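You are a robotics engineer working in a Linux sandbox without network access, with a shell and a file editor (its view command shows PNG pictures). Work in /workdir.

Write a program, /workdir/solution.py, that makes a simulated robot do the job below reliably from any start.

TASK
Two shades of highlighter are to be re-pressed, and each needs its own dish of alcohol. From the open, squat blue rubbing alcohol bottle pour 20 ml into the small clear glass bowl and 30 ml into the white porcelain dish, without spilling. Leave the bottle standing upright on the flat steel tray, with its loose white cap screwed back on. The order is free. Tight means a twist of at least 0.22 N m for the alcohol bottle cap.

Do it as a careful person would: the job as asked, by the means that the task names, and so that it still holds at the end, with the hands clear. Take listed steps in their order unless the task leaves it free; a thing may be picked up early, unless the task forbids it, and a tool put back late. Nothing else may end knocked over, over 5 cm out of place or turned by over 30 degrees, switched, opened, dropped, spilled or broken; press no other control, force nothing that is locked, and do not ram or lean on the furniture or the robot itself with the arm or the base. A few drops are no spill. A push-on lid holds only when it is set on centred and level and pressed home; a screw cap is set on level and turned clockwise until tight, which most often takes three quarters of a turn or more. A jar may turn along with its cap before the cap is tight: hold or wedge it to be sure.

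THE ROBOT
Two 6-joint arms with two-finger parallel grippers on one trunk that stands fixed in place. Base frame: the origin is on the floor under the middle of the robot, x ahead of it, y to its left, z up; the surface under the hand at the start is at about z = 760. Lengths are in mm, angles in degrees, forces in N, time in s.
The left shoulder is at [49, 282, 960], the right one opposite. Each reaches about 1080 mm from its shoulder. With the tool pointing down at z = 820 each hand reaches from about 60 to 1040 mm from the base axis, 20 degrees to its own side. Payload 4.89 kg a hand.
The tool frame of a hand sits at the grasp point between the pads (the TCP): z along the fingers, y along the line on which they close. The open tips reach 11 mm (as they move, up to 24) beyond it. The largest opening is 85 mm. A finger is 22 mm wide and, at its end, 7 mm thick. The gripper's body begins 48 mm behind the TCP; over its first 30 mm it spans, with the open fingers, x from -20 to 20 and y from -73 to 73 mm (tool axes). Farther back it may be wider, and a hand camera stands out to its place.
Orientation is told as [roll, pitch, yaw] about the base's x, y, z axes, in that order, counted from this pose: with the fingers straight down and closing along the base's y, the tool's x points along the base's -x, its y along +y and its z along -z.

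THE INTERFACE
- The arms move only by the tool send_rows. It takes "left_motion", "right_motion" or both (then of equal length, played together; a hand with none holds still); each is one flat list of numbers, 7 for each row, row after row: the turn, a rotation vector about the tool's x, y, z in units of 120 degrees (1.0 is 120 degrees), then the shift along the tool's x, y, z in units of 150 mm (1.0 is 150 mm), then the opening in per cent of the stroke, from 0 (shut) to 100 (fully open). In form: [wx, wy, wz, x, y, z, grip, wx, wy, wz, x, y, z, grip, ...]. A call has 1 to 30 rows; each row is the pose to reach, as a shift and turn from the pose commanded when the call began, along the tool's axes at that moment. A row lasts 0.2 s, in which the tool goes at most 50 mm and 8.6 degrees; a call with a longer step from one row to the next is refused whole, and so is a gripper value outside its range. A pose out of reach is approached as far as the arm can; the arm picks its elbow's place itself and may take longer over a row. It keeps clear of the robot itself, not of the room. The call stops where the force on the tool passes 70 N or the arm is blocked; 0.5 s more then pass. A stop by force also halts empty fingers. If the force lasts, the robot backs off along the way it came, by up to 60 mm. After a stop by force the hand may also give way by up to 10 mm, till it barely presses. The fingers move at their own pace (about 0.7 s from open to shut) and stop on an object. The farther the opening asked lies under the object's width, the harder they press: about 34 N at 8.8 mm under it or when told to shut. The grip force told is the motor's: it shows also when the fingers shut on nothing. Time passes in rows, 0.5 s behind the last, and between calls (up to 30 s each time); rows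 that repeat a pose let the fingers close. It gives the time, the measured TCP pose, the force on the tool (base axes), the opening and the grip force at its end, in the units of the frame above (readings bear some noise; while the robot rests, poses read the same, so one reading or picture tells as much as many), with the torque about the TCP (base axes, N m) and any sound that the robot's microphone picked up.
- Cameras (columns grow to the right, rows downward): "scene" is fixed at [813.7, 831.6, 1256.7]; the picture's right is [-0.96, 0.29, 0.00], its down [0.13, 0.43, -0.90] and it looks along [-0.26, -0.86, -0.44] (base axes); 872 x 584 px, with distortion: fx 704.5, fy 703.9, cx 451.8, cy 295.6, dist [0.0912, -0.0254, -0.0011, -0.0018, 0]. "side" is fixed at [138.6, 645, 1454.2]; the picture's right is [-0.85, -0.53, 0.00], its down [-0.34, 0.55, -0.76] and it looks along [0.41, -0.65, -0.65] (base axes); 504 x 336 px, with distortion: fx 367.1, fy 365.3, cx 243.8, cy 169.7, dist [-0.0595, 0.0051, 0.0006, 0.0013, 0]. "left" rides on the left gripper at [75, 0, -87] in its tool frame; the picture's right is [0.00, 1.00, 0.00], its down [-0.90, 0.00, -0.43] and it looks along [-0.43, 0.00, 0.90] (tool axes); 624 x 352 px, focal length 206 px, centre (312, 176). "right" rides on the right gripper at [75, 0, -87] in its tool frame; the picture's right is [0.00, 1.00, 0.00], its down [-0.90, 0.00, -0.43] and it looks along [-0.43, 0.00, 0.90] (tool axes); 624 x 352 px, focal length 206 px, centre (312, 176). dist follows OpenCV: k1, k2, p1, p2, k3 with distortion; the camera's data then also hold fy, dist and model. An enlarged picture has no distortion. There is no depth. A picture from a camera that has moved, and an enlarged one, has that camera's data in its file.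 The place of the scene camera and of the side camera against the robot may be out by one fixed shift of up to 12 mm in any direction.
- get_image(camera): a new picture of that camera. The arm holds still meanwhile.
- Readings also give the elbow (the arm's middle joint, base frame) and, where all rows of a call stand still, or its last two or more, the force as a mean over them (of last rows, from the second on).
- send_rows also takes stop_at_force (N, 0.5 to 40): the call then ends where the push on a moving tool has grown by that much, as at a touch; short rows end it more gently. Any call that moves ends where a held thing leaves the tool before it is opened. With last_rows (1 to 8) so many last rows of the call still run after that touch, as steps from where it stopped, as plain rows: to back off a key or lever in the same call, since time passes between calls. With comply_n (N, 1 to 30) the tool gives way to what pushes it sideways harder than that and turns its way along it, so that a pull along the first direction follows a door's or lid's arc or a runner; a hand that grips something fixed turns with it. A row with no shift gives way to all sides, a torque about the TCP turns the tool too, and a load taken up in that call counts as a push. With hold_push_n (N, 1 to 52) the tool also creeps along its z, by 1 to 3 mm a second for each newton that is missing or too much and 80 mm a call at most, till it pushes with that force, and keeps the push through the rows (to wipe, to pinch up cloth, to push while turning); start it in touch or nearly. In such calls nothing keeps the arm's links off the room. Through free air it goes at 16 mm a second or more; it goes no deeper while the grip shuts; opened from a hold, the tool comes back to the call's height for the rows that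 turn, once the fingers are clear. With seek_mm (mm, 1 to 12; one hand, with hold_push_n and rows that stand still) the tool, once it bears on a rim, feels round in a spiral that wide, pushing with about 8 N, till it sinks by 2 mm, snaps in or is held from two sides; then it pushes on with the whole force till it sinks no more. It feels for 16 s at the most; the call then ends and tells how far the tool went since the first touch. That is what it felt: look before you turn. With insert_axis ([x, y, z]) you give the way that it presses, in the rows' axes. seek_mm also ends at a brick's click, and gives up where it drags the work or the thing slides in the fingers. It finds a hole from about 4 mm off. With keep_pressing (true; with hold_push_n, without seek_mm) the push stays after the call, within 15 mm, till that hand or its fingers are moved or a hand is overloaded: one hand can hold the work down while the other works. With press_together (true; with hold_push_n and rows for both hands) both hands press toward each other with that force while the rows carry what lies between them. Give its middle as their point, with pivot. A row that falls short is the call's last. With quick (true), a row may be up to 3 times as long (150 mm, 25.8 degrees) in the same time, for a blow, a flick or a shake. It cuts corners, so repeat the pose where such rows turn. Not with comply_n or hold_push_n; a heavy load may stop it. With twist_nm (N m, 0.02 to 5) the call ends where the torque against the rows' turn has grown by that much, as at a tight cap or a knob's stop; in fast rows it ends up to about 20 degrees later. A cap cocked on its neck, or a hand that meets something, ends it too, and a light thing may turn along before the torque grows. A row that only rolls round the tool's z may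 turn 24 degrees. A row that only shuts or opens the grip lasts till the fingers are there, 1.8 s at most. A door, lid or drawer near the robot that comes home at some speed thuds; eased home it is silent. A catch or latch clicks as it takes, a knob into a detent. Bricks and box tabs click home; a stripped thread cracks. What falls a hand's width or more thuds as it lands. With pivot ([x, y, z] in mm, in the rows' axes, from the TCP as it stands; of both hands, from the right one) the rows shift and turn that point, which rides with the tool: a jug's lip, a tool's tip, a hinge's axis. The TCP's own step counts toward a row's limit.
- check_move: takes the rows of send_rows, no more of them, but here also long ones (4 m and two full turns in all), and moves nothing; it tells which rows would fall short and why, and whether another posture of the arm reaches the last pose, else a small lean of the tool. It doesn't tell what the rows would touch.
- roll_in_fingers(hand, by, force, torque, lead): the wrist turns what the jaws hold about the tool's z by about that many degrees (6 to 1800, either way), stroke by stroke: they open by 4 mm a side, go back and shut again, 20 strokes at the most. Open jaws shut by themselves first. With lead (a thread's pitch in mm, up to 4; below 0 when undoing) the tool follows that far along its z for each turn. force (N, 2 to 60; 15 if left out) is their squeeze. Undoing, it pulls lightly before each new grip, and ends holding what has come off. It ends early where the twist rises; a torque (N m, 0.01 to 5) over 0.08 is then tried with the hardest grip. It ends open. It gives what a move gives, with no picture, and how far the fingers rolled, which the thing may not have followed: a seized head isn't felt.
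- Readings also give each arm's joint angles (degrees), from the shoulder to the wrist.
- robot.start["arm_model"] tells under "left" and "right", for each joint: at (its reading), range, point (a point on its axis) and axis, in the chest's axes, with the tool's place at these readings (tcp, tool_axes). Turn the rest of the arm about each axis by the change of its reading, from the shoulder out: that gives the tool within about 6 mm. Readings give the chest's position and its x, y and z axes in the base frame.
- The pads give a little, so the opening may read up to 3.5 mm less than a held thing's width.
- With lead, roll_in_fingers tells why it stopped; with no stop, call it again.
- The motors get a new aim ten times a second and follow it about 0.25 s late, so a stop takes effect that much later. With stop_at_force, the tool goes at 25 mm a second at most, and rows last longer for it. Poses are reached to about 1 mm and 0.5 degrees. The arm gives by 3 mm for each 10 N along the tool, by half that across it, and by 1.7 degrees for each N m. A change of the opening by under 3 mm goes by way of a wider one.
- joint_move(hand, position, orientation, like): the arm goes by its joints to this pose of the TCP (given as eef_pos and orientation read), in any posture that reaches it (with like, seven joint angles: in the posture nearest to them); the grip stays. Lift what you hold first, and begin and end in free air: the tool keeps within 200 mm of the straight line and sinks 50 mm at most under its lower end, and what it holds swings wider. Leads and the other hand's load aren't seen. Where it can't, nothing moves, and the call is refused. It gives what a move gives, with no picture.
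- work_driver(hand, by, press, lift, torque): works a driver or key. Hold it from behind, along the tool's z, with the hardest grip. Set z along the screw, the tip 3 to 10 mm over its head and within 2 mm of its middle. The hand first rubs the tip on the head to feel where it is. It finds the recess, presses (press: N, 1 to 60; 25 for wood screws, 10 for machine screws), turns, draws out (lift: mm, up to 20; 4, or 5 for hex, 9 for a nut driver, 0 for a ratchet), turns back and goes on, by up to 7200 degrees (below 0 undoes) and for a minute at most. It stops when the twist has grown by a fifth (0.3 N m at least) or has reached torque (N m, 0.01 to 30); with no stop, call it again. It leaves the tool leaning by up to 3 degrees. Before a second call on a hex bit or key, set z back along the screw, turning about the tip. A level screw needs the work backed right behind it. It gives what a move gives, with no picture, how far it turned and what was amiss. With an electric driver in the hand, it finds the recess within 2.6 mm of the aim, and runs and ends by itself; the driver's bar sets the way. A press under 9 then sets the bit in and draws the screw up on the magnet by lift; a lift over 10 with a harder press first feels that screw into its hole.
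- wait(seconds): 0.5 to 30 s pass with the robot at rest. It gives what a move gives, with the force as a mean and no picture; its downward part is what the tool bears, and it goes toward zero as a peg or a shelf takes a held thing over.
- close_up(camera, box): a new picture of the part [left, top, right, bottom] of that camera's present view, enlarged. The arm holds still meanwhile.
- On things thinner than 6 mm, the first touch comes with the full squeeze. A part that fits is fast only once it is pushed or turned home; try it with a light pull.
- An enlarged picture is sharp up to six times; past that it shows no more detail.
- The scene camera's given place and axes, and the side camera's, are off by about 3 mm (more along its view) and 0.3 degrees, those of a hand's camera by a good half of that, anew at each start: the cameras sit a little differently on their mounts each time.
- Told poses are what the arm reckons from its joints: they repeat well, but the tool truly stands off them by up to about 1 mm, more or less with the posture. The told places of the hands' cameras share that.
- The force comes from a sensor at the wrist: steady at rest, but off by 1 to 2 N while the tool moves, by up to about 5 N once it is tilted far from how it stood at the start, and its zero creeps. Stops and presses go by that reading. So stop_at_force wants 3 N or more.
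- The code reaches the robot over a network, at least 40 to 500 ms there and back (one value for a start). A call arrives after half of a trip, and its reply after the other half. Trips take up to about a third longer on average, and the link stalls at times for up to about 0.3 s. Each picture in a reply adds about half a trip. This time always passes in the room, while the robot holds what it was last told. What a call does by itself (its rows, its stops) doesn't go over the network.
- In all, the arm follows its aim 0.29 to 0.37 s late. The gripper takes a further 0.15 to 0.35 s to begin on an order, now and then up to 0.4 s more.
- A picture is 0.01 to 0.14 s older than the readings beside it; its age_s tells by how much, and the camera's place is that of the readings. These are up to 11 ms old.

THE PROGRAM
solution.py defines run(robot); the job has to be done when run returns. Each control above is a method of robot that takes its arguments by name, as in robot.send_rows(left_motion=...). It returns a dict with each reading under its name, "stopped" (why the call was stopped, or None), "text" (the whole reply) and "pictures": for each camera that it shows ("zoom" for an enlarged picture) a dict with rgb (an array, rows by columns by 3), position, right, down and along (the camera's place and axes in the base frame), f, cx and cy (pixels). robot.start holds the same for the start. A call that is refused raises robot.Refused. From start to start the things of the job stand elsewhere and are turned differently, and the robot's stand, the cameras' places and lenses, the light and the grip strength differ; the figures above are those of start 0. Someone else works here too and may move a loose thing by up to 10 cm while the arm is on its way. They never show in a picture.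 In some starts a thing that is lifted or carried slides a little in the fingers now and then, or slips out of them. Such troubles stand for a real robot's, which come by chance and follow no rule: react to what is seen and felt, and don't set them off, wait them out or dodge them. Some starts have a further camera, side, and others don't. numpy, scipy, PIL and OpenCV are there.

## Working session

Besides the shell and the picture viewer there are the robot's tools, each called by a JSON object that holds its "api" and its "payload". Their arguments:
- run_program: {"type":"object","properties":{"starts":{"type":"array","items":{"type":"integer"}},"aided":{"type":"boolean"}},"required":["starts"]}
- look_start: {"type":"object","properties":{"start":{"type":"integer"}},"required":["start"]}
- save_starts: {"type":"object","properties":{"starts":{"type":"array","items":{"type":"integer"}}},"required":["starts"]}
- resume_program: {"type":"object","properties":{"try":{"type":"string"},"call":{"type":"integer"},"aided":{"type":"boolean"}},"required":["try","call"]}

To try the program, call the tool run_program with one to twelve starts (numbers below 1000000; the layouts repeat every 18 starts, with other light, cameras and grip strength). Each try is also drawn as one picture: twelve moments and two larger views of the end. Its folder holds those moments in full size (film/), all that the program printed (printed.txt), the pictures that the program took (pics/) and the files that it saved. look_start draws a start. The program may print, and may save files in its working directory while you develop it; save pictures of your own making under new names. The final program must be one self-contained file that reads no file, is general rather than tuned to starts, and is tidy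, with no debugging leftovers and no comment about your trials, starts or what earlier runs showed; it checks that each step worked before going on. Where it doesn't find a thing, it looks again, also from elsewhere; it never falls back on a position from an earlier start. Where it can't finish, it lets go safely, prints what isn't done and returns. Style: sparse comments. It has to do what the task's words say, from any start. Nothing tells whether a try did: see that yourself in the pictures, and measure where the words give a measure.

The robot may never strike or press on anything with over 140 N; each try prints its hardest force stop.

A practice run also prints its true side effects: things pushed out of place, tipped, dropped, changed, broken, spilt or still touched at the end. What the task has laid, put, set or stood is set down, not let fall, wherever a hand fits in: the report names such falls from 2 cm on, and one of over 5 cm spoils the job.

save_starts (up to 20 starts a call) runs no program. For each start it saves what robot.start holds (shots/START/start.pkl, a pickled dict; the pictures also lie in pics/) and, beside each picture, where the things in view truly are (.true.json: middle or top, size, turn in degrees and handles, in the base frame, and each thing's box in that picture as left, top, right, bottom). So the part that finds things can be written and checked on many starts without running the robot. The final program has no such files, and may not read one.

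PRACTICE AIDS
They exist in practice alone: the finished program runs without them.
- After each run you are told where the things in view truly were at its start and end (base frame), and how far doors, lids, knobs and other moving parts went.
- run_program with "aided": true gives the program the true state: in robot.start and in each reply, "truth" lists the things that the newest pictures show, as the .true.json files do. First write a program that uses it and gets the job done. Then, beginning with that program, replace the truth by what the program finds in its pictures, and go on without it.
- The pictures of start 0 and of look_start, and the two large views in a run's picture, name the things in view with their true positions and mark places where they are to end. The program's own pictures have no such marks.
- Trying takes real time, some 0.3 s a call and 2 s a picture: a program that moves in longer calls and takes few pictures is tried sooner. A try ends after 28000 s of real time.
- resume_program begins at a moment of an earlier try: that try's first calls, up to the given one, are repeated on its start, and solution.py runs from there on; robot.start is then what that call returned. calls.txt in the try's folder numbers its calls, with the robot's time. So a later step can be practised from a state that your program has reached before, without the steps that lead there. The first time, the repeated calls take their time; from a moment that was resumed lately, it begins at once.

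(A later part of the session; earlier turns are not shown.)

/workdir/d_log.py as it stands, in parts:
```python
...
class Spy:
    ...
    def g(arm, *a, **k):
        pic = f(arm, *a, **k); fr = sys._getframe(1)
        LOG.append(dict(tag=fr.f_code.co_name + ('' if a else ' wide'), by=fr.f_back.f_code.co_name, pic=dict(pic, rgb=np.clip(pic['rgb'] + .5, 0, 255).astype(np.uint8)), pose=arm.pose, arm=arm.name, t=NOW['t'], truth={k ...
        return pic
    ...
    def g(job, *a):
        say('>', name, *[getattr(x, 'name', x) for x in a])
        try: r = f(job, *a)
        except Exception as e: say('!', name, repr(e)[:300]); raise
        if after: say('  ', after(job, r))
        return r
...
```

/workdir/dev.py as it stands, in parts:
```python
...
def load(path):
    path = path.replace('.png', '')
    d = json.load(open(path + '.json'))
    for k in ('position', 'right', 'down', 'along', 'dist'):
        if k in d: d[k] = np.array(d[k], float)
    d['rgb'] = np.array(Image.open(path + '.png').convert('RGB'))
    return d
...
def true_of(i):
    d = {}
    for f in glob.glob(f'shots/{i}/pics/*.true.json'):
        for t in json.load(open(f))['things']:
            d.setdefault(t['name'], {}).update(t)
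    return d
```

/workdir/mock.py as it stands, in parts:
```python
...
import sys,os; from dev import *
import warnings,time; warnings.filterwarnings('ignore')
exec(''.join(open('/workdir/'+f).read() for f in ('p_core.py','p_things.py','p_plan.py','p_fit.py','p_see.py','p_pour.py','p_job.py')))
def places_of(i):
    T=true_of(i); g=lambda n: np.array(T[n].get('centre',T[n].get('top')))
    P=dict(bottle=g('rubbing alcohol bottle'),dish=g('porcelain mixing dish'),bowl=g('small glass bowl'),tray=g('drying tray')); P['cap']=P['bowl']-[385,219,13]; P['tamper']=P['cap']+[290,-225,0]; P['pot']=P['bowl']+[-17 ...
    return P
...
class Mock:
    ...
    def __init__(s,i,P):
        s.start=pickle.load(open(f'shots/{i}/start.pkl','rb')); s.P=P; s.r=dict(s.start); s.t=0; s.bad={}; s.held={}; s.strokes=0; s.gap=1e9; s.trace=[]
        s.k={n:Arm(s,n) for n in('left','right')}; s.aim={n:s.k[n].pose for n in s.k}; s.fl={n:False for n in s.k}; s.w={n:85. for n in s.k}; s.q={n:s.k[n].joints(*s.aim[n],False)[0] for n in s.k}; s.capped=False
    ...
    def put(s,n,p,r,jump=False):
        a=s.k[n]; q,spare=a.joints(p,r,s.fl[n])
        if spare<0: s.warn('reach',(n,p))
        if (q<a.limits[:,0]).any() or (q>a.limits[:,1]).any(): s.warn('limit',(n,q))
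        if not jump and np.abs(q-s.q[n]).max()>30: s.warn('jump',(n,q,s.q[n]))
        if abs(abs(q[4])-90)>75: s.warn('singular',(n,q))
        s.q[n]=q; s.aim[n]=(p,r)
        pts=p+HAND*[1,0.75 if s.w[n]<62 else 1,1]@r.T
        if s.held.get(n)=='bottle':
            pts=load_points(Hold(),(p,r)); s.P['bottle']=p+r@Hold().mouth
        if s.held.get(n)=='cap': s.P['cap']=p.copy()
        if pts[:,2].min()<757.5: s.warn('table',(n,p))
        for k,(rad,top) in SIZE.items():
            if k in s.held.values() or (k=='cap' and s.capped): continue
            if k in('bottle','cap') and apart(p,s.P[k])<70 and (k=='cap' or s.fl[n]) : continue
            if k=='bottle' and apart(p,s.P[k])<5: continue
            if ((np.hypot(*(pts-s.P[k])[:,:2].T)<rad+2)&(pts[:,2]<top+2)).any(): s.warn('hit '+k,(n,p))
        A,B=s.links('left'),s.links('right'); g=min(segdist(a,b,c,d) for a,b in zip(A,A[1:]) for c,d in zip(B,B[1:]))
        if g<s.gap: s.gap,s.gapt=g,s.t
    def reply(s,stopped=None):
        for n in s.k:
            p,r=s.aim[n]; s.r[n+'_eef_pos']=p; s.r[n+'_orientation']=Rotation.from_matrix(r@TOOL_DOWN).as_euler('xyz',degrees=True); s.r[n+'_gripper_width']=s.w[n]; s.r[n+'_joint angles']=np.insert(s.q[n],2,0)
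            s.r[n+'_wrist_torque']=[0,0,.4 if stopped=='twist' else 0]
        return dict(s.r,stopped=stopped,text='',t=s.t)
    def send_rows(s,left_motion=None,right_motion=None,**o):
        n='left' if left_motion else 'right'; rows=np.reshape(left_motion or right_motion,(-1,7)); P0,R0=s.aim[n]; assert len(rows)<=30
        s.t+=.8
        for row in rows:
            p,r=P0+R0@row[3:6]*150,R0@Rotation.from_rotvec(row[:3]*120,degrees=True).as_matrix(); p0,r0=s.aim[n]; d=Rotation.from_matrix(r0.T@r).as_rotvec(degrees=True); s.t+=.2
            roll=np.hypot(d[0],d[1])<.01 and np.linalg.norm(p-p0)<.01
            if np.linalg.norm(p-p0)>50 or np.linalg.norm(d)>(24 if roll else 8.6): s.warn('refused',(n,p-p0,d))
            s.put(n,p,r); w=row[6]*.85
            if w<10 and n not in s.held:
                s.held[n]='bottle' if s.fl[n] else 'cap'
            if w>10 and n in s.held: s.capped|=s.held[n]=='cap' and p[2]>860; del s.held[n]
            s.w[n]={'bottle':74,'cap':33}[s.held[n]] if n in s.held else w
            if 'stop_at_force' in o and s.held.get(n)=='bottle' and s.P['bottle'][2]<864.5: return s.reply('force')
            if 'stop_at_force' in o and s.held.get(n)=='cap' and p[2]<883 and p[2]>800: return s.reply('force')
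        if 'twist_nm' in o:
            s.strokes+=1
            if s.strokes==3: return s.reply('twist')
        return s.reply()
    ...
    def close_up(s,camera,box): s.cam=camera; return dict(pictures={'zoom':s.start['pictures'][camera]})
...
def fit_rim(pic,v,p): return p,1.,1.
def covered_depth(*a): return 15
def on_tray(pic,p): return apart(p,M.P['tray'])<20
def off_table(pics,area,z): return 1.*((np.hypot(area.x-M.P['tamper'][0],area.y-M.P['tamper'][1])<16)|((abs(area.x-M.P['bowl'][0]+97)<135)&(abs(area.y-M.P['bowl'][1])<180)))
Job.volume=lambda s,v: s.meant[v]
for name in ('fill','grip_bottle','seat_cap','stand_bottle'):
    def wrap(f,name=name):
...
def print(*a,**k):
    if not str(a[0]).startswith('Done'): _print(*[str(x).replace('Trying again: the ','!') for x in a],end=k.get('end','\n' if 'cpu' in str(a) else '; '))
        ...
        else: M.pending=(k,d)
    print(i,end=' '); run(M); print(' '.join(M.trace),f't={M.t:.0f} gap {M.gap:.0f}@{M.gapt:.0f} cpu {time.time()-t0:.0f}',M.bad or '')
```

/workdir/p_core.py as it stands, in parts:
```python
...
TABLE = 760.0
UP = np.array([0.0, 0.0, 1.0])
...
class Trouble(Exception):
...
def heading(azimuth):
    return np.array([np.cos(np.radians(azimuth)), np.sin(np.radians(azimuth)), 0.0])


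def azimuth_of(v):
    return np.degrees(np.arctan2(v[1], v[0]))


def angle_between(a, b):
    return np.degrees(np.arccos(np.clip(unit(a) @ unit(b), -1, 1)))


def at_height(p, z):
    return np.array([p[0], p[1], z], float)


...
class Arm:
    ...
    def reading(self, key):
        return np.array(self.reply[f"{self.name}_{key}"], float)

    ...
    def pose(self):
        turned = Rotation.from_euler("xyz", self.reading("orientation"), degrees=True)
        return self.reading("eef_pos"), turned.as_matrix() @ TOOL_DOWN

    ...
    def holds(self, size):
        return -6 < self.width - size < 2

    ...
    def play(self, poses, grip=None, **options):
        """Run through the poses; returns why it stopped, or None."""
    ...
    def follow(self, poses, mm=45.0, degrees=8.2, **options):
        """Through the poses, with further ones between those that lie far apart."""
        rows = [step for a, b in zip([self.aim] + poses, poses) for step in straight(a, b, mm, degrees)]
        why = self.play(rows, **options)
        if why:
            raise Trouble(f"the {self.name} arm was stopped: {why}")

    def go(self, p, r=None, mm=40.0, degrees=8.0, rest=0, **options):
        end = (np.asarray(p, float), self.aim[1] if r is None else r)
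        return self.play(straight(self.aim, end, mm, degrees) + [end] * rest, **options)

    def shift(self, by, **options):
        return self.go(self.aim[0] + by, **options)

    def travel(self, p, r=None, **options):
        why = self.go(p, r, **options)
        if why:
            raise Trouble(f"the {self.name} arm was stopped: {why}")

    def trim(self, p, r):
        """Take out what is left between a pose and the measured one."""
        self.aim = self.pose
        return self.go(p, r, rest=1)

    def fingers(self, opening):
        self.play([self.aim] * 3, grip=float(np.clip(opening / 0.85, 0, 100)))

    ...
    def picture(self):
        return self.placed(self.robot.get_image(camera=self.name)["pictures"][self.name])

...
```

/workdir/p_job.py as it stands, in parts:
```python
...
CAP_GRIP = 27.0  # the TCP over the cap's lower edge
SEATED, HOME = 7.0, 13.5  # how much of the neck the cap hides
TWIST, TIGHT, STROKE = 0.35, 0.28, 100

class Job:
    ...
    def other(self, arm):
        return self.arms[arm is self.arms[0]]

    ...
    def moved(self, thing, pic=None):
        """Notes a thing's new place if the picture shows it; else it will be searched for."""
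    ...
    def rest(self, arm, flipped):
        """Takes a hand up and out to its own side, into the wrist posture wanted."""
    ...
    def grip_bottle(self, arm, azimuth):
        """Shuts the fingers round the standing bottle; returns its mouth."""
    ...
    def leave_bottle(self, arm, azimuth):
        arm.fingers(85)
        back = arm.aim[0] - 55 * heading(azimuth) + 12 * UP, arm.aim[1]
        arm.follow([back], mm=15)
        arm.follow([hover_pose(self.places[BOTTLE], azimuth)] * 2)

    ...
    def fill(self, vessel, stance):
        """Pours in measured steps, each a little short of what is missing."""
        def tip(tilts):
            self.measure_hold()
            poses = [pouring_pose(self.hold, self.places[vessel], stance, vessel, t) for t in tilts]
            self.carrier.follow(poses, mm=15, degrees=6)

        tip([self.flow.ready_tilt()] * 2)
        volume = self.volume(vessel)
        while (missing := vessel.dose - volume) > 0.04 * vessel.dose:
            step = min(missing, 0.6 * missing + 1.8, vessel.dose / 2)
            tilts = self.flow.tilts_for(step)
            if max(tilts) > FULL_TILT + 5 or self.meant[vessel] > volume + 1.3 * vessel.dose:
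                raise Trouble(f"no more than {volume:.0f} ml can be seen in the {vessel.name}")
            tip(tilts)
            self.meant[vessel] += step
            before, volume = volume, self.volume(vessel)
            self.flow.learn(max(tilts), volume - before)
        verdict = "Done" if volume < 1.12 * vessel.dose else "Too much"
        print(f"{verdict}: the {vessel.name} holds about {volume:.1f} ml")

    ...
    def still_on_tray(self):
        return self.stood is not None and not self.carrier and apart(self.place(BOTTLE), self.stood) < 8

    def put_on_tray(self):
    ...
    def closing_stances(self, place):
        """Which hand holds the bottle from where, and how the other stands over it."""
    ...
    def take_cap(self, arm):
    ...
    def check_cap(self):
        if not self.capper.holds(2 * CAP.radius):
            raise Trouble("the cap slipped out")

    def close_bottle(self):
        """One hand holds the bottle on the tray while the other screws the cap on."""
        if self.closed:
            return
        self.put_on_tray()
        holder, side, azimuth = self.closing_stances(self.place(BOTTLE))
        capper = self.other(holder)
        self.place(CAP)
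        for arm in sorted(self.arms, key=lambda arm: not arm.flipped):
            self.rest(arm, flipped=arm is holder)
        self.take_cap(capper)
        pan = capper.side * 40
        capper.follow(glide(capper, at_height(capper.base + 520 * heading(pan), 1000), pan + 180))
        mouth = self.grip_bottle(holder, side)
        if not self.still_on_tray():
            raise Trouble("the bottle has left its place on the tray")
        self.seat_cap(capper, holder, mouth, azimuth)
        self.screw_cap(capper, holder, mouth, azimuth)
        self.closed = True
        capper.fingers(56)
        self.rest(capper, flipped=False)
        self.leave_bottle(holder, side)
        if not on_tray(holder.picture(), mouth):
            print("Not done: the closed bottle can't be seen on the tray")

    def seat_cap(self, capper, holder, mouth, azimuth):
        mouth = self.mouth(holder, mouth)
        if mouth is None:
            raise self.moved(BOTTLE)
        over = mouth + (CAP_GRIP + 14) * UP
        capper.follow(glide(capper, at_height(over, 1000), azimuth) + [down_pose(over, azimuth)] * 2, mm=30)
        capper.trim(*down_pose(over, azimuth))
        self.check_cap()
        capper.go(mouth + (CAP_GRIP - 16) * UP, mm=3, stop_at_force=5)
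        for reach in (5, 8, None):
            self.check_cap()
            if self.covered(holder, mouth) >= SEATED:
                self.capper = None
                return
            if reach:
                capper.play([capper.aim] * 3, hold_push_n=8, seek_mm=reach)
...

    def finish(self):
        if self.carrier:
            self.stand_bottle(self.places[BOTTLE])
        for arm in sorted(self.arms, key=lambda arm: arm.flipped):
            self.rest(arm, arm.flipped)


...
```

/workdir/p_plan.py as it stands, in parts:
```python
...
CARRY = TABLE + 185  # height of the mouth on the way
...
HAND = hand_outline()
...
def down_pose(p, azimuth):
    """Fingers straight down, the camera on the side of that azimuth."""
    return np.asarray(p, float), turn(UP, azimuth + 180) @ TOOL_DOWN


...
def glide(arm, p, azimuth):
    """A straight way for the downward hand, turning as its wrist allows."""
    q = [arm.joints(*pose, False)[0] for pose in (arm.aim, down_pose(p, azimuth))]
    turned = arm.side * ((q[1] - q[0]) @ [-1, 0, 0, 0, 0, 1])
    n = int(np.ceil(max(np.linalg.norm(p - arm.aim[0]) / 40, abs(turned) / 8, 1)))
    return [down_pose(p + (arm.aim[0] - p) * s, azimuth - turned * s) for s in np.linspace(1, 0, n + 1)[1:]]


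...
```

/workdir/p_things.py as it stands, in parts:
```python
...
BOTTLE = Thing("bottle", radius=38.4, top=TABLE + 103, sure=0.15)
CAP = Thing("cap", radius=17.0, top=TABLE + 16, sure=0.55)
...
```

View /workdir/tmp/a.png

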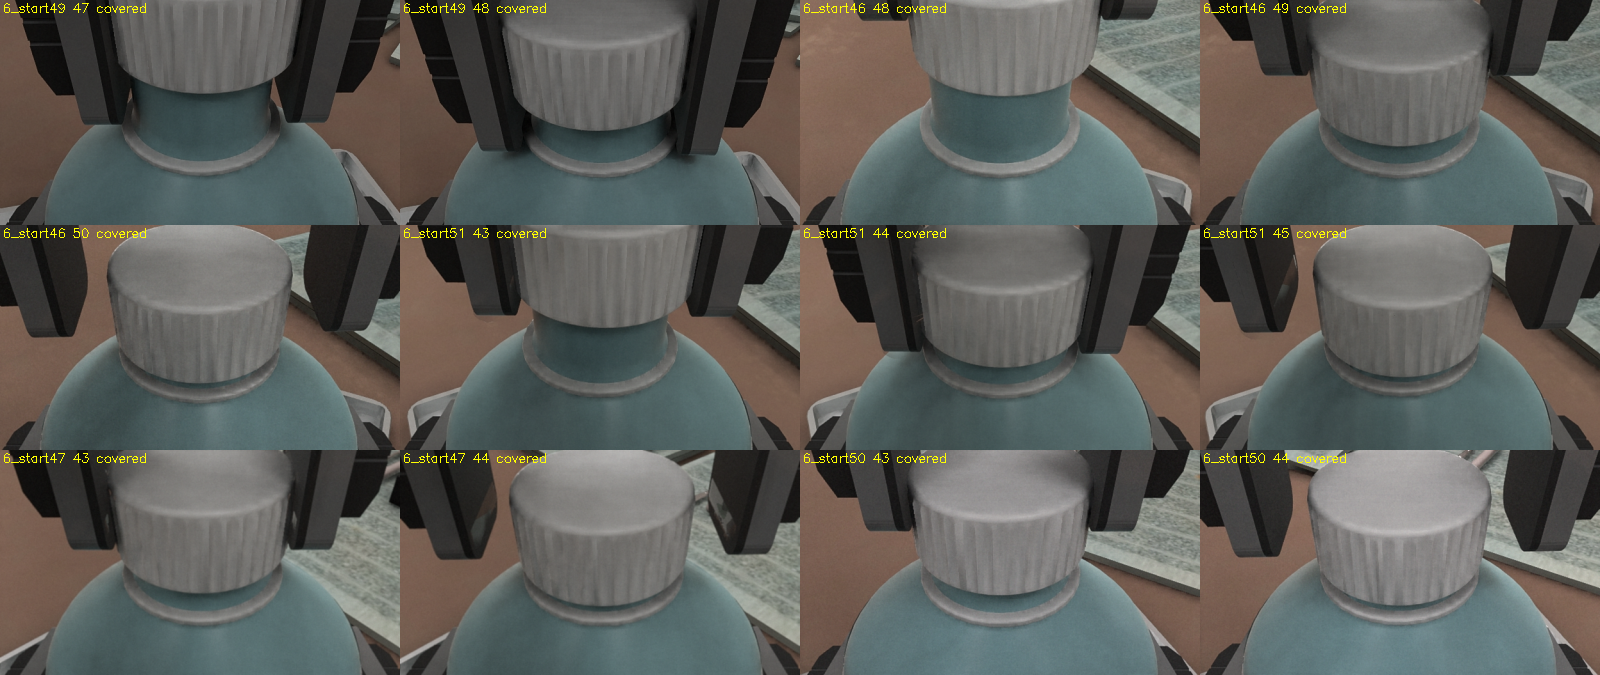

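```bash
cd /workdir; python3 - <<'E'
import pickle,numpy as np,glob,re
np.set_printoptions(precision=1,suppress=True)
for d in sorted(glob.glob('runs/01[456]_start*')):
    try: L=pickle.load(open(d+'/log.pkl','rb'))
    except Exception: continue
    on=False; out=[]
    for k,e in enumerate(L):
        if e['tag']=='take_cap': on=True; continue
        if on and 'cap' in e['fresh']:
            c=e['truth']['cap']; out.append(f"{e['t']:.0f}:{c['centre'][0]:.0f},{c['centre'][1]:.0f},{c['centre'][2]:.0f}/{c['tilt']}")
        if e['tag']=='covered': break
    N=open(d+'/notes.txt').read()
    sl=sorted(set(re.findall(r'HOLD pitch (\S+) slid (\[.*?\])',N)))
    first=re.findall(r"\['stop_at_force'\] (\[.*?\]).* w 3[23]",N)
    print(d[5:],out,first[:1]); print('      ',[(a,re.sub(' +',' ',b)) for a,b in sl][:5], 'slips',N.count('held thing left the tool; the commanded pose is now the measured one\']'))
E
```

```text
014_start38 ['215:458,754,979/0', '215:458,754,979/0', '217:458,754,979/0', '221:458,754,979/0', '225:458,754,979/0', '234:598,421,863/0', '264:598,421,860/0'] ['[597.7, 421.4, 882.9]']
       [('14.1', '[ 0.3 0. -3.6]'), ('14.2', '[ 0.3 0. -3.5]'), ('14.2', '[ 0.4 0. -3.4]'), ('14.2', '[ 0.4 -0. -3.4]'), ('14.2', '[ 0.5 -0. -3.5]')] slips 0
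014_start44 ['316:458,755,984/1', '316:458,755,984/1', '320:458,755,984/1', '324:458,755,984/1', '328:459,755,984/1', '343:516,61,863/0', '378:516,61,860/0'] ['[516.6, 61.0, 878.2]']
       [('13.8', '[ 0.4 0. -3.9]'), ('13.9', '[ 0.5 -0. -3.7]'), ('13.9', '[ 0.5 -0.1 -3.7]'), ('14.0', '[ 0.7 -0.6 -3.5]'), ('14.0', '[ 0.8 -0.6 -3.5]')] slips 0
015_start36 ['332:459,755,983/0', '332:459,755,983/0', '336:459,755,983/0', '341:459,755,983/0', '345:459,755,983/0', '357:572,308,863/0', '393:572,308,860/0', '457:600,292,860/1'] ['[571.8, 307.8, 881.2]']
       [('15.1', '[ 0.9 -0.4 0.2]')] slips 0
015_start39 ['208:458,754,984/0', '208:458,754,983/0', '211:458,754,983/0', '215:458,754,983/0', '218:458,754,983/0', '230:565,229,863/0', '261:564,228,860/0', '297:565,228,860/0'] ['[564.8, 229.0, 878.5]']
       [('15.0', '[0. 0. 0.]')] slips 0
015_start40 ['211:457,754,985/0', '211:457,754,985/0', '214:457,754,985/0', '218:457,754,985/0', '222:457,754,985/0', '232:453,195,872/0', '237:452,197,863/0', '268:452,196,860/0'] ['[453.4, 194.9, 886.7]']
       [('14.7', '[-0.8 -0.1 0.9]'), ('16.6', '[-3. -0.3 2. ]'), ('19.9', '[-7.7 -0.3 3.7]'), ('21.0', '[-9.6 -0.2 4.1]'), ('21.8', '[-9.6 -0.1 4.2]')] slips 0
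015_start41 ['208:457,755,986/0', '208:457,755,986/0', '211:457,755,986/0', '215:457,755,986/0', '218:457,755,986/0', '230:418,267,872/0', '235:416,266,863/0', '266:416,266,860/0'] ['[417.8, 266.8, 885.8]']
       [('15.0', '[-0.4 -0.2 0.7]'), ('18.2', '[-3. -0.1 1.8]'), ('19.6', '[-5.6 -0.1 2.1]')] slips 0
015_start42 ['242:458,754,981/0', '242:458,754,981/0', '246:457,754,981/0', '250:457,754,981/0', '255:457,754,981/0', '266:477,344,863/0', '302:476,344,860/0'] ['[477.0, 344.5, 880.7]']
       [('14.8', '[ 0.2 -0. 1. ]')] slips 0
015_start43 ['255:459,755,983/0', '255:459,755,983/0', '259:458,755,983/0', '263:458,755,983/0', '268:459,755,983/0', '277:418,415,872/1', '284:416,413,863/0', '318:416,413,860/0'] ['[418.0, 414.8, 888.8]']
       [('15.1', '[ 0.2 -0.2 -2.5]'), ('19.7', '[-2.3 -0.1 -2.8]')] slips 1
016_start45 ['223:458,755,981/0', '223:458,755,981/0', '226:458,755,981/0', '230:458,755,981/0', '234:458,755,981/0', '250:354,9,872/0'] ['[354.2, 8.5, 890.2]']
       [('15.0', '[0. 0. 0.]')] slips 0
016_start46 ['256:460,756,976/0', '256:460,756,976/0', '259:460,756,976/0', '264:460,756,976/0', '268:460,756,976/0', '277:551,378,872/0'] ['[550.1, 377.6, 896.4]']
       [('15.0', '[-0.7 0.3 -0.5]'), ('15.0', '[0. 0. 0.]'), ('16.8', '[-2.4 -0.1 1.9]')] slips 1
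016_start47 ['226:458,755,981/0', '226:458,755,981/0', '229:458,755,981/0', '233:458,755,981/0', '237:458,755,981/0', '250:609,241,863/0'] ['[608.5, 240.8, 881.0]']
       [('14.8', '[-0. 0. 0.7]')] slips 0
016_start48 ['262:458,754,983/0', '262:458,754,983/0', '266:458,754,983/0', '272:458,754,983/0', '277:458,754,983/0', '289:454,299,872/0'] ['[454.2, 299.5, 889.8]']
       [('15.1', '[-0.2 0.2 -1.5]')] slips 0
016_start49 ['228:458,755,987/0', '228:458,755,987/0', '231:458,755,987/0', '235:458,755,987/0', '239:458,755,987/0', '250:397,152,873/0'] ['[396.5, 151.8, 875.3]']
       [('15.0', '[0. 0. 0.]'), ('15.2', '[-0.8 -0.4 -0.5]')] slips 1
016_start50 ['233:459,755,978/0', '233:459,755,978/0', '237:459,755,978/0', '242:459,755,978/0', '246:459,755,978/0', '261:630,56,863/0'] ['[629.7, 56.1, 885.6]']
       [('15.0', '[0. 0. 0.]'), ('15.6', '[-1.8 -0. -3.4]'), ('16.7', '[-4.9 0. -3. ]'), ('18.4', '[-8.1 0. -3.6]'), ('20.1', '[-9. 0. -6.4]')] slips 0
016_start51 ['225:459,755,985/0', '225:459,755,985/0', '228:459,755,985/0', '232:459,755,985/0', '237:459,755,985/0', '247:594,419,872/0'] ['[593.7, 418.9, 884.0]']
       [('15.0', '[0. 0. 0.]'), ('15.9', '[-1.7 -0. -2.8]'), ('16.0', '[-1. -0. -1.1]')] slips 0
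016_start52 ['227:458,753,979/0', '227:458,753,979/0', '230:458,753,979/0', '234:458,753,979/0', '238:458,753,979/0', '247:609,434,872/0'] ['[609.1, 433.9, 892.4]']
       [('15.0', '[0. 0. 0.]'), ('15.1', '[-0.6 -0.1 -1.5]'), ('15.4', '[-1.5 -0.2 -3.2]')] slips 0
016_start53 ['258:458,753,982/0', '258:458,753,982/0', '261:458,753,982/0', '265:458,753,982/0', '269:458,753,982/0', '278:493,389,872/0'] ['[493.4, 390.0, 887.4]']
       [('14.8', '[ 0.7 -0. -0.4]'), ('15.1', '[-0. -0. -2.1]'), ('15.3', '[-0.6 0. -3.8]')] slips 2
```

```bash
cd /workdir; for n in 45 46 47 48 49 50 51 52 53; do echo -n "$n: "; grep TOP runs/016_start$n/notes.txt | awk '{printf "%s/%s(%s) ", $7,$9,$3}'; echo; done; sed -n '/> grip_bottle/,/> fill/p' runs/016_start53/notes.txt | head -50 | cut -c1-200; cat tmp/flow.py
```

```text
45: 15.00/17.42(85.87) 9.35/7.51(86.42) 4.84/6.23(86.91) 10.00/8.81(89.27) 8.51/8.01(90.78) 3.17/4.09(90.66) 
46: 15.00/15.36(85.87) 10.59/8.93(87.11) 5.23/7.05(87.54) 10.00/9.72(89.78) 7.97/7.94(90.97) 2.34/4.05(90.60) 
47: 15.00/15.94(85.87) 10.24/8.67(86.92) 5.03/6.90(87.31) 10.00/8.27(89.57) 8.84/8.64(91.26) 3.09/4.36(91.03) 
48: 15.00/15.79(85.87) 10.32/9.30(86.97) 4.74/6.24(87.18) 10.00/9.58(89.53) 8.05/7.42(90.78) 3.01/3.06(90.70) 
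49: 15.00/16.53(85.87) 9.88/8.90(86.72) 4.54/5.56(86.92) 10.00/9.93(89.37) 7.84/5.75(90.50) 4.32/4.90(91.08) 
50: 15.00/16.38(85.87) 9.97/9.21(86.77) 4.41/5.05(86.88) 10.00/9.23(89.41) 8.26/8.10(90.77) 2.67/3.33(90.48) 
51: 15.00/14.49(85.87) 11.11/12.59(87.41) 2.92/3.39(86.56) 10.00/8.07(89.32) 8.96/10.01(91.07) 1.92/2.40(90.27) 
52: 15.00/15.07(85.87) 10.76/11.51(87.21) 3.42/3.03(86.68) 10.00/9.58(89.49) 8.05/7.83(90.74) 2.59/3.51(90.46) 
53: 15.00/15.50(85.87) 10.50/10.75(87.06) 3.75/5.61(86.75) 10.00/7.42(89.19) 9.35/9.33(91.17) 3.26/4.18(90.89) 
  50.2 > grip_bottle right 22.02
  59.4 #7 spot bottle [-6.4 -2.4] 0.52
  59.4 #8 mouth [-1.  -0.1  0.9] tilt 0.36 0 share 1.00 at [359.3 -12.  863.4]
  62.2 #9 mouth [-1.3 -0.2  0.9] tilt 0.63 0 share 1.00 at [359.2 -12.  863.4]
  66.3 right ['stop_at_force'] [358.3, -12.7, 803.8] [1.1, 75.1, -157.0] F [-0.8, 5.4, 1.0] Tz -0.72 w 85.20 0.20 
  66.3 #10 mouth [-0.5 -0.   0.7] tilt 0.29 0 share 1.00 at [359.8 -12.  863.2]
  69.9 right [] [358.0, -12.8, 806.1] [-0.1, 74.7, -158.0] F [-1.0, 5.2, 1.3] Tz -0.69 w 76.00 33.40 
  72.3 right [] [358.2, -13.4, 888.1] [-0.5, 74.6, -158.3] F [-0.8, 5.3, 0.9] Tz -0.69 w 0.00 24.70 ['stopped in row 6 (right hand): the held thing left the tool; the commanded pose is now the measure
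  72.3 ! pour Trouble('the right arm was stopped: stopped in row 6 (right hand): the held thing left the tool; the commanded pose is now the measured one')
  72.3 > recover
  74.6 right [] [358.2, -13.3, 888.2] [-0.5, 74.6, -158.3] F [-1.0, 5.3, 1.1] Tz -0.70 w 85.20 0.00 
  76.1 > pour dish
  78.2 > grip_bottle right 21.68
  80.6 #11 spot bottle [-7.3 -3.2] 0.51
  80.6 #12 mouth [-1.8 -0.5  1.4] tilt 0.60 0 share 1.00 at [356.7 -12.3 863.9]
  83.4 #13 mouth [-1.9 -0.6  1. ] tilt 0.61 0 share 1.00 at [356.6 -12.4 863.5]
  87.4 right ['stop_at_force'] [356.1, -12.7, 805.7] [0.2, 75.0, -158.0] F [-1.0, 5.5, 1.8] Tz -0.74 w 85.20 0.10 
  87.4 #14 mouth [-1.  -0.4  0.6] tilt 0.25 0 share 1.00 at [357.2 -12.3 863.1]
  90.7 right [] [356.1, -12.7, 806.2] [0.1, 75.0, -158.2] F [-0.5, 5.2, 1.2] Tz -0.66 w 74.80 33.60 
  92.6 #15 mouth [-16.   -4.   86.5] tilt 17.73 0 share 0.40 at [364.    1.9 946.5]
  92.6 #16 mouth [-59.3   6.5  83.7] tilt 44.74 0 share 0.30 at [320.2 -28.1 931.3]
  92.6 ! pour Trouble("the bottle's mouth can't be seen")
  92.6 > recover
  94.8 right [] [355.4, -13.4, 888.8] [0.1, 75.0, -158.1] F [-0.2, 5.2, 1.0] Tz -0.66 w 0.00 24.20 ['stopped in row 1 (right hand): the held thing left the tool; the commanded pose is now the measured
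  94.8 ! recover Trouble('the right arm was stopped: stopped in row 1 (right hand): the held thing left the tool; the commanded pose is now the measured one')
  94.8 > pour dish
  94.8 ! pour Trouble('the bottle slipped out')
  94.8 > recover
  97.2 right [] [355.4, -13.4, 888.8] [0.1, 75.0, -158.1] F [0.0, 5.5, 0.8] Tz -0.69 w 85.20 0.00 
  98.7 > pour dish
 100.8 > grip_bottle right 21.90
 103.1 #17 spot bottle [-5.9 -2.7] 0.53
 103.1 #18 mouth [-1.9 -0.5  1.1] tilt 0.42 0 share 1.00 at [364.5  -1.3 863.6]
 106.0 #19 mouth [-1.7 -0.6  0.6] tilt 0.60 0 share 1.00 at [364.8  -1.4 863.1]
 109.9 right ['stop_at_force'] [363.6, -2.0, 806.5] [0.2, 75.0, -158.1] F [-1.1, 5.5, 1.7] Tz -0.73 w 85.20 0.10 
 109.9 #20 mouth [-1.1 -0.3  0.8] tilt 0.24 0 share 1.00 at [365.1  -1.2 863.3]
 113.9 right [] [363.7, -1.9, 805.2] [0.3, 74.9, -157.7] F [-0.9, 4.7, 1.1] Tz -0.65 w 75.60 32.90 
 115.9 #21 mouth [-0.4 -0.3  0.5] tilt 0.25 0 share 1.00 at [364.8  -1.2 945. ] HOLD pitch 14.8 slid [ 0.7 -0.  -0.4]
 120.3 right [] [484.9, -386.0, 886.2] [0.2, 75.1, 127.6] F [-0.6, -0.7, 1.6] Tz 0.08 w 74.80 30.70 
 123.8 #22 spot dish [-0.1 -0.1] 1.09
 123.8    rim dish [ 0.5 -0.3] 1.001 1.00
 123.8 > fill dish Stance(azimuth=np.float64(-52.66961206153388), lean=-70, cost=np.float64(0.6057793874954754))
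 245.9 > grip_bottle right 61.94
 257.8 #48 spot bottle [ 0.2 -3. ] 0.47
 257.8 #49 mouth [-0.1 -0.6  0.3] tilt 0.50 0 share 1.00 at [491.  388.9 864.8]
 260.8 #50 mouth [-0.1 -0.7 -0. ] tilt 0.55 0 share 1.00 at [491.1 388.7 864.5]
 264.7 right ['stop_at_force'] [490.1, 387.4, 807.0] [0.4, 74.9, -118.0] F [0.6, 5.1, 0.2] Tz -0.21 w 85.20 0.00 
 264.7 #51 mouth [ 0.4 -0.3 -0.3] tilt 0.16 0 share 1.00 at [491.4 388.8 864.2]
 268.9 right [] [491.3, 387.9, 807.3] [-1.1, 75.3, -118.9] F [0.6, 5.5, 0.1] Tz -0.18 w 75.60 33.80 
 268.9 > seat_cap left right [491.5 389.1 864. ] 241.94
import sys,re,glob,numpy as np
np.set_printoptions(precision=2,suppress=True,linewidth=200)
S=[[(85.6,15.5,'d'),(86.9,9.8,'d'),(88.4,9.7,'d'),(89.9,8.7,'d'),(91.4,8.6,'b'),(92.6,6.9,'b'),(94.4,7.7,'b')],[(85.49,13.4,'d'),(85.94,6,'d'),(87.09,7.2,'d'),(87.89,7.2,'d'),(90.05,9.6,'b'),(91.73,9.4,'b'),(92.95,7.8,'b')]]
for f in sorted(glob.glob('runs/0*/notes.txt')):
    if f<'runs/015': continue
    s=[];v=None
    for l in open(f):
        w=l.split()
        if 'VOLUME' in l: v=w[3][0]
        if 'TOP' in l and 'got' in l: s.append((float(w[2]),float(w[-1]),v))
    S.append(s)
for which in ('d','b','db'):
    R=np.array([(b[0]-a[0],a[1],1,b[1]) for s in S for a,b in zip(s,s[1:]) if b[2] in which and a[2]==b[2]])
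    for cols in ([0,1],[0,1,2]):
        q=np.linalg.lstsq(R[:,cols],R[:,3],rcond=None)[0]; res=R[:,3]-R[:,cols]@q; print(which,q,'rms %.2f max %.2f'%(res.std(),abs(res).max()),len(R))
print('first of bowl',np.array([(b[0]-a[0],a[1],b[1]) for s in S for a,b in zip(s,s[1:]) if a[2]!=b[2]]).T)
print('first',np.array([s[0][:2] for s in S if s]).T)
```

```bash
cd /workdir; cp p_job.py old/p_job_016.py; python3 - <<'E'
import re
s=open('p_job.py').read()

s=s.replace('''SEATED, HOME = 7.0, 13.5  # how much of the neck the cap hides
''','''ON_COLLAR = 6.0  # the TCP over the mouth when the fingertips meet the bottle's collar
SEATED, HOME = 6.0, 13.5  # how much of the neck the cap hides
''')
s=s.replace("step = min(missing, 0.6 * missing + 1.8, vessel.dose / 2)","step = min(0.82 * missing, 0.6 * missing + 1.8, vessel.dose / 2)")

a=s.index("    def close_bottle(self):"); b=s.index("    def finish(self):")
s=s[:a]+'''    def close_bottle(self):
        """One hand holds the bottle on the tray while the other screws the cap on."""
        if self.closed:
            return
        self.put_on_tray()
        holder, side, azimuth = self.closing_stances(self.place(BOTTLE))
        capper = self.other(holder)
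        self.place(CAP)
        for arm in sorted(self.arms, key=lambda arm: not arm.flipped):
            self.rest(arm, flipped=arm is holder)
        self.take_cap(capper)
        pan = azimuth_of(self.stood - capper.base) + 30 * capper.side
        capper.follow(glide(capper, at_height(capper.base + 520 * heading(pan), 1000), pan + 180))
        mouth = self.grip_bottle(holder, side)
        if not self.still_on_tray():
            raise Trouble("the bottle has left its place on the tray")
        self.seat_cap(capper, holder, mouth, azimuth)
        self.capper = None
        del self.places[CAP]
        if not self.screw_cap(capper, holder, mouth, azimuth):
            print("Not done: the cap is on the neck but not screwed home")
        self.closed = True
        capper.fingers(56)
        self.rest(capper, flipped=False)
        self.leave_bottle(holder, side)
        if not on_tray(holder.picture(), mouth):
            print("Not done: the closed bottle can't be seen on the tray")

    def seat_cap(self, capper, holder, mouth, azimuth):
        """The cap may have slid along the fingers, so it is lowered till it touches."""
        mouth = self.mouth(holder, mouth)
        if mouth is None:
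            raise self.moved(BOTTLE)
        over = down_pose(mouth + (CAP_GRIP + 14) * UP, azimuth)
        capper.follow(glide(capper, at_height(over[0], 1000), azimuth) + [over] * 2, mm=30)
        for reach in (5, 8):
            capper.trim(*over)
            self.check_cap()
            capper.go(mouth + (ON_COLLAR - 3) * UP, mm=3, stop_at_force=5)
            touch = capper.pose[0][2]
            if self.covered(holder, mouth) >= SEATED:
                return
            if touch < mouth[2] + ON_COLLAR + 4:
                raise Trouble("the cap sits too deep in the fingers")
            capper.play([capper.aim] * 3, hold_push_n=8, seek_mm=reach)
            if capper.pose[0][2] < touch - 2.5 and self.covered(holder, mouth) >= SEATED:
                return
            capper.shift(12 * UP)
        raise Trouble("the cap would not go over the neck")

    def covered(self, holder, mouth):
        return covered_depth(holder.close_up(mouth - 6 * UP, 36), mouth)

    def screw_cap(self, capper, holder, mouth, azimuth):
        """True once the cap is tight and home."""
        p = at_height(capper.aim[0], mouth[2] + CAP_GRIP - 13)

        def give_way():
            push = at_height(capper.reading("force"), 0)
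            if np.linalg.norm(push) > 4:
                p[:] += 0.2 * np.clip(push, -15, 15)

        def stroke(way):
            """Open fingers let the cap settle level before each grip. True once it binds."""
            give_way()
            first = azimuth + way * STROKE / 2
            capper.fingers(46)
            capper.follow(glide(capper, p, first))
            capper.fingers(0)
            if not capper.holds(2 * CAP.radius):
                raise Trouble("the cap left the neck")
            poses = [down_pose(p, first - way * a) for a in range(10, STROKE + 1, 10)]
            capper.play(poses, hold_push_n=5, **({"twist_nm": TWIST} if way > 0 else {}))
            return abs(capper.reading("wrist_torque")[2]) > TIGHT

        undo = 0
        for _ in range(3):
            for _ in range(undo):
                stroke(-1)
            strokes = next((n for n in range(1, 8) if stroke(1)), 0)
            capper.fingers(46)
            capper.follow(glide(capper, p, azimuth))
            # A cap that binds early and high sits cocked on the thread.
            if strokes and self.covered(holder, mouth) >= (HOME if strokes < 3 else HOME - 2.5):
                return True
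            undo = strokes + 1
        return False

    # When something goes wrong

    def recover(self):
        """Rights the bottle if it is held, takes the hands clear, the upper one first, and puts the cap back."""
        way, self.way_back = self.way_back, []
        if self.carrier and not self.carrier.holds(2 * BOTTLE.radius):
            self.carrier = None
        if self.capper and not self.capper.holds(2 * CAP.radius):
            self.capper = None
        for arm in sorted(self.arms, key=lambda arm: arm.flipped):
            if arm is self.carrier:
                tilts = [angle_between(r @ self.hold.axes[:, 2], UP) for _, r in [arm.aim] + way]
                way = [pose for pose, tilt in zip(way, tilts[1:]) if tilt < tilts[0]]
                arm.follow(way or [(at_height(arm.aim[0], max(arm.aim[0][2], CARRY - 57)), arm.aim[1])], mm=20)
                continue
            if arm is not self.capper:
                arm.fingers(85 if arm.flipped else 56)
            if not arm.flipped:
                self.rest(arm, flipped=False)
            elif arm.aim[0][2] < 950:
                arm.travel(at_height(arm.aim[0], 960), mm=20)
        if self.capper:
            self.put_cap_back()

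    def put_cap_back(self):
        arm, place = self.capper, self.places[CAP]
        self.rest(self.other(arm), self.other(arm).flipped)
        azimuth = azimuth_of(arm.base - place)
        arm.follow(glide(arm, at_height(place, 1000), azimuth) + [down_pose(at_height(place, TABLE + 50), azimuth)])
        arm.go(at_height(place, TABLE + 18), mm=3, stop_at_force=4)
        arm.fingers(56)
        self.capper = None
        arm.travel(at_height(place, 980))

'''+s[b:]
open('p_job.py','w').write(s)

m=open('mock.py').read()
m=m.replace("        if g<s.gap: s.gap,s.gapt=g,s.t\n","""        if g<s.gap: s.gap,s.gapt=g,s.t
        H={k:s.aim[k][0]+HAND*[1,0.75 if s.w[k]<62 else 1,1]@s.aim[k][1].T for k in s.k}
        if np.linalg.norm(s.aim['left'][0]-s.aim['right'][0])<700:
            h=cKDTree(H['left']).query(H['right'])[0].min()
            for k,L in (('left',B),('right',A)):
                h=min(h,cKDTree(np.concatenate([np.linspace(a,b,20) for a,b in zip(L[:3],L[1:4])])).query(H[k])[0].min()-60)
            if h<s.hgap: s.hgap,s.hgapt=h,s.t
""").replace("s.gap=1e9;","s.gap=s.hgap=999; s.hgapt=0; s.fail=os.environ.get('FAIL');").replace("import warnings,time;","from scipy.spatial import cKDTree\nimport warnings,time;")
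m=m.replace("cpu {time","hands {M.hgap:.0f}@{M.hgapt:.0f} cpu {time")
m=m.replace("def covered_depth(*a): return 15","""def covered_depth(*a):
    if M.fail=='seat':
        M.n=getattr(M,'n',0)+1
        if M.n<=2: return 1
    return 15""")
m=m.replace("            if w>10 and n in s.held: s.capped|=","""            if w<10 and s.fail=='neck' and s.capped and s.held[n]=='cap':
                s.fail=None; s.capped=False; del s.held[n]; s.P['cap']=places_of(i)['cap']+[20,30,0]; s.w[n]=0; return s.reply()
            if w>10 and n in s.held: s.capped|=""")
m=m.replace("p[2]<883 and p[2]>800: return s.reply('force')","p[2]<883 and p[2]>800: return s.reply('force')\n            if 'stop_at_force' in o and s.held.get(n)=='cap' and p[2]<788: return s.reply('force')")
open('mock.py','w').write(m)
E
(python3 mock.py > tmp/m0.txt & FAIL=seat python3 mock.py > tmp/m1.txt & FAIL=neck python3 mock.py > tmp/m2.txt; wait) 2>&1 | tail; cut -c1-260 tmp/m0.txt; for f in 1 2; do sed -E 's/grip.* (t=)/ \1/' tmp/m$f.txt | cut -c1-260; done
```

```text
0 grip:l-29 dish:l-17/70/0.1 bowl:l-39/-70/4.2 stand grip:r55 cap:l235 t=248 gap 210@198 hands 12@220 cpu 2 
1 grip:l-12 dish:l-70/-70/1.5 bowl:l-41/-70/4.3 stand grip:r61 cap:l241 t=250 gap 210@199 hands 12@208 cpu 2 
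2 grip:l-22 dish:l-76/-70/0.2 bowl:l-41/-70/4.3 stand grip:r65 cap:l245 t=251 gap 210@199 hands 12@203 cpu 2 
3 grip:l-27 dish:l-11/70/0.1 bowl:l-41/-70/4.3 stand grip:r44 cap:l224 t=247 gap 210@197 hands 12@197 cpu 2 
4 grip:l-39 dish:l-18/70/0.1 bowl:l-45/-70/4.2 stand grip:r49 cap:l49 t=249 gap 210@198 hands 12@207 cpu 2 
5 grip:l-24 dish:l-27/70/0.1 bowl:l13/70/4.1 stand grip:r54 cap:l234 t=249 gap 210@199 hands 12@222 cpu 2 
6 grip:l-21 dish:l-23/70/0.1 bowl:l-49/-70/4.2 stand grip:r61 cap:l241 t=251 gap 210@200 hands 12@223 cpu 2 
7 grip:r41 dish:r-26/-70/0.7 bowl:r57/70/4.3 stand grip:r67 cap:l247 t=248 gap 210@197 hands 12@202 cpu 2 
8 grip:r15 dish:r14/70/0.1 bowl:r51/70/4.3 stand grip:r38 cap:l38 t=240 gap 210@199 hands 12@212 cpu 2 
9 grip:l-25 dish:l-91/-70/0.6 bowl:l13/70/4.1 stand grip:r24 cap:l24 t=255 gap 180@207 hands 12@217 cpu 2 
10 grip:r18 dish:r15/70/0.1 bowl:r53/70/4.4 stand grip:r58 cap:l238 t=249 gap 210@206 hands 12@207 cpu 3 
11 grip:l-19 dish:l1/70/0.1 bowl:l-38/-70/4.2 stand grip:r50 cap:l230 t=246 gap 210@196 hands 12@200 cpu 2 
12 grip:r37 dish:r17/70/0.1 bowl:r48/70/4.9 stand grip:r53 cap:l233 t=246 gap 210@196 hands 12@209 cpu 2 
13 grip:r-24 dish:r16/70/0.1 bowl:r52/70/4.2 stand grip:r51 cap:l51 t=240 gap 210@194 hands 12@194 cpu 3 
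14 grip:r17 dish:r28/70/0.1 bowl:r32/80/7.8 stand grip:r32 cap:l212 t=236 gap 210@187 hands 12@209 cpu 2 
15 grip:l-31 dish:l-84/-70/0.3 bowl:l-44/-70/4.3 stand grip:r66 cap:l246 t=253 gap 210@201 hands 12@201 cpu 2 
16 grip:l-29 dish:l-77/-70/0.6 bowl:l-41/-70/4.3 stand grip:r65 cap:l245 t=251 gap 210@200 hands 12@204 cpu 2 
17 grip:r22 dish:r-53/-70/0.6 bowl:r59/70/4.2 stand grip:r62 cap:l242 t=249 gap 210@198 hands 12@220 cpu 2 
0 !cap would not go over the neck;  t=345 gap 210@294 hands 12@298 cpu 3 
1 !cap would not go over the neck;  t=349 gap 210@298 hands 12@307 cpu 3 
2 !cap would not go over the neck;  t=351 gap 210@299 hands 12@317 cpu 2 
3 !cap would not go over the neck;  t=343 gap 210@293 hands 12@306 cpu 3 
4 !cap would not go over the neck;  t=346 gap 210@307 hands 12@299 cpu 3 
5 !cap would not go over the neck;  t=347 gap 210@297 hands 12@315 cpu 2 
6 !cap would not go over the neck;  t=351 gap 210@301 hands 12@319 cpu 3 
7 !cap would not go over the neck;  t=349 gap 210@298 hands 12@302 cpu 3 
8 !cap would not go over the neck;  t=337 gap 210@287 hands 12@287 cpu 3 
9 !cap would not go over the neck;  t=351 gap 180@324 hands 12@313 cpu 3 
10 !cap would not go over the neck;  t=351 gap 210@299 hands 12@299 cpu 2 
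11 !cap would not go over the neck;  t=342 gap 210@299 hands 12@295 cpu 3 
12 !cap would not go over the neck;  t=343 gap 210@293 hands 12@306 cpu 2 
13 !cap would not go over the neck;  t=337 gap 210@300 hands 12@309 cpu 3 
14 !cap would not go over the neck;  t=334 gap 210@284 hands 12@302 cpu 3 
15 !cap would not go over the neck;  t=354 gap 210@303 hands 12@307 cpu 2 
16 !cap would not go over the neck;  t=352 gap 210@300 hands 12@300 cpu 2 
17 !cap would not go over the neck;  t=349 gap 210@298 hands 12@302 cpu 2 
0 !cap left the neck;  t=361 gap 210@198 hands 12@315 cpu 3 
1 !cap left the neck;  t=365 gap 210@199 hands 12@199 cpu 3 
2 !cap left the neck;  t=367 gap 210@320 hands 12@320 cpu 3 
3 !cap left the neck;  t=359 gap 210@312 hands 12@197 cpu 3 
4 !cap left the neck;  t=360 gap 210@327 hands 12@309 cpu 3 
5 !cap left the neck;  t=362 gap 210@315 hands 12@316 cpu 3 
6 !cap left the neck;  t=366 gap 210@315 hands 12@319 cpu 3 
7 !cap left the neck;  t=364 gap 210@313 hands 12@313 cpu 3 
8 !cap left the neck;  t=350 gap 210@190 hands 12@300 cpu 2 
9 !cap left the neck;  t=364 gap 180@330 hands 12@317 cpu 3 
10 !cap left the neck;  t=365 gap 210@314 hands 12@323 cpu 3 
11 !cap left the neck;  t=358 gap 210@315 hands 12@312 cpu 2 
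12 !cap left the neck;  t=359 gap 210@309 hands 12@322 cpu 3 
13 !cap left the neck;  t=350 gap 210@316 hands 12@300 cpu 2 
14 !cap left the neck;  t=347 gap 210@298 hands 12@320 cpu 2 
15 !cap left the neck;  t=370 gap 210@201 hands 12@201 cpu 2 
16 !cap left the neck;  t=368 gap 210@323 hands 12@321 cpu 2 
17 !cap left the neck;  t=364 gap 210@198 hands 12@198 cpu 2 
```

```bash
cd /workdir
python3 - <<'E'
from dev import *
np.set_printoptions(precision=0,suppress=True)
for i in range(18):
    T=true_of(i); g=lambda n: np.array(T[n].get('centre',T[n].get('top')))[:2]
    print(i,'bottle',g('rubbing alcohol bottle'),'dish',g('porcelain mixing dish'),'bowl',g('small glass bowl'),'tray',g('drying tray'),T['drying tray']['yaw'],'cap',g('small glass bowl')-[385,219])
E
```

```text
0 bottle [410. -42.] dish [ 470. -202.] bowl [895. 199.] tray [571. 307.] 79.0 cap [510. -20.]
1 bottle [538.  73.] dish [ 648. -382.] bowl [945. 150.] tray [498. 381.] -91.0 cap [560. -69.]
2 bottle [557.  29.] dish [ 617. -284.] bowl [945. 149.] tray [597. 420.] 62.0 cap [560. -70.]
3 bottle [646.   4.] dish [ 547. -187.] bowl [945. 149.] tray [562. 228.] 72.0 cap [560. -70.]
4 bottle [416. -97.] dish [ 496. -265.] bowl [895. 100.] tray [452. 194.] -171.0 cap [ 510. -119.]
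5 bottle [348.  -1.] dish [ 343. -251.] bowl [795.  49.] tray [417. 263.] -89.0 cap [ 410. -170.]
6 bottle [371.   0.] dish [ 369. -179.] bowl [845.  49.] tray [477. 343.] 97.0 cap [ 460. -170.]
7 bottle [536. 125.] dish [ 490. -247.] bowl [845.  99.] tray [415. 410.] -22.0 cap [ 460. -120.]
8 bottle [591. -99.] dish [ 628. -443.] bowl [895.   0.] tray [516.  59.] 87.0 cap [ 510. -219.]
9 bottle [ 508. -282.] dish [ 440. -473.] bowl [795.  49.] tray [352.   8.] -102.0 cap [ 410. -170.]
10 bottle [570. -76.] dish [ 719. -437.] bowl [895.  49.] tray [549. 376.] 34.0 cap [ 510. -170.]
11 bottle [548.  75.] dish [651. -53.] bowl [945. 199.] tray [606. 242.] -87.0 cap [560. -20.]
12 bottle [570.  95.] dish [ 598. -409.] bowl [895.  99.] tray [452. 294.] 102.0 cap [ 510. -120.]
13 bottle [ 455. -306.] dish [ 586. -421.] bowl [845.   0.] tray [399. 151.] -33.0 cap [ 460. -219.]
14 bottle [ 667. -140.] dish [ 636. -302.] bowl [995.   0.] tray [629.  58.] 142.0 cap [ 610. -219.]
15 bottle [653. -63.] dish [ 520. -391.] bowl [945.  99.] tray [594. 419.] 93.0 cap [ 560. -120.]
16 bottle [606.  11.] dish [ 647. -357.] bowl [945. 149.] tray [606. 435.] 65.0 cap [560. -70.]
17 bottle [360. -12.] dish [ 523. -459.] bowl [795.  99.] tray [490. 387.] -91.0 cap [ 410. -120.]
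```

```bash
cd /workdir; ls d_*.py; grep -n "ON_COLLAR\|put_cap_back\|0.82" p_job.py
```

```text
d_aid.py
d_cal.py
d_log.py
8:ON_COLLAR = 6.0  # the TCP over the mouth when the fingertips meet the bottle's collar
292:            step = min(0.82 * missing, 0.6 * missing + 1.8, vessel.dose / 2)
412:            capper.go(mouth + (ON_COLLAR - 3) * UP, mm=3, stop_at_force=5)
416:            if touch < mouth[2] + ON_COLLAR + 4:
484:            self.put_cap_back()
486:    def put_cap_back(self):
```

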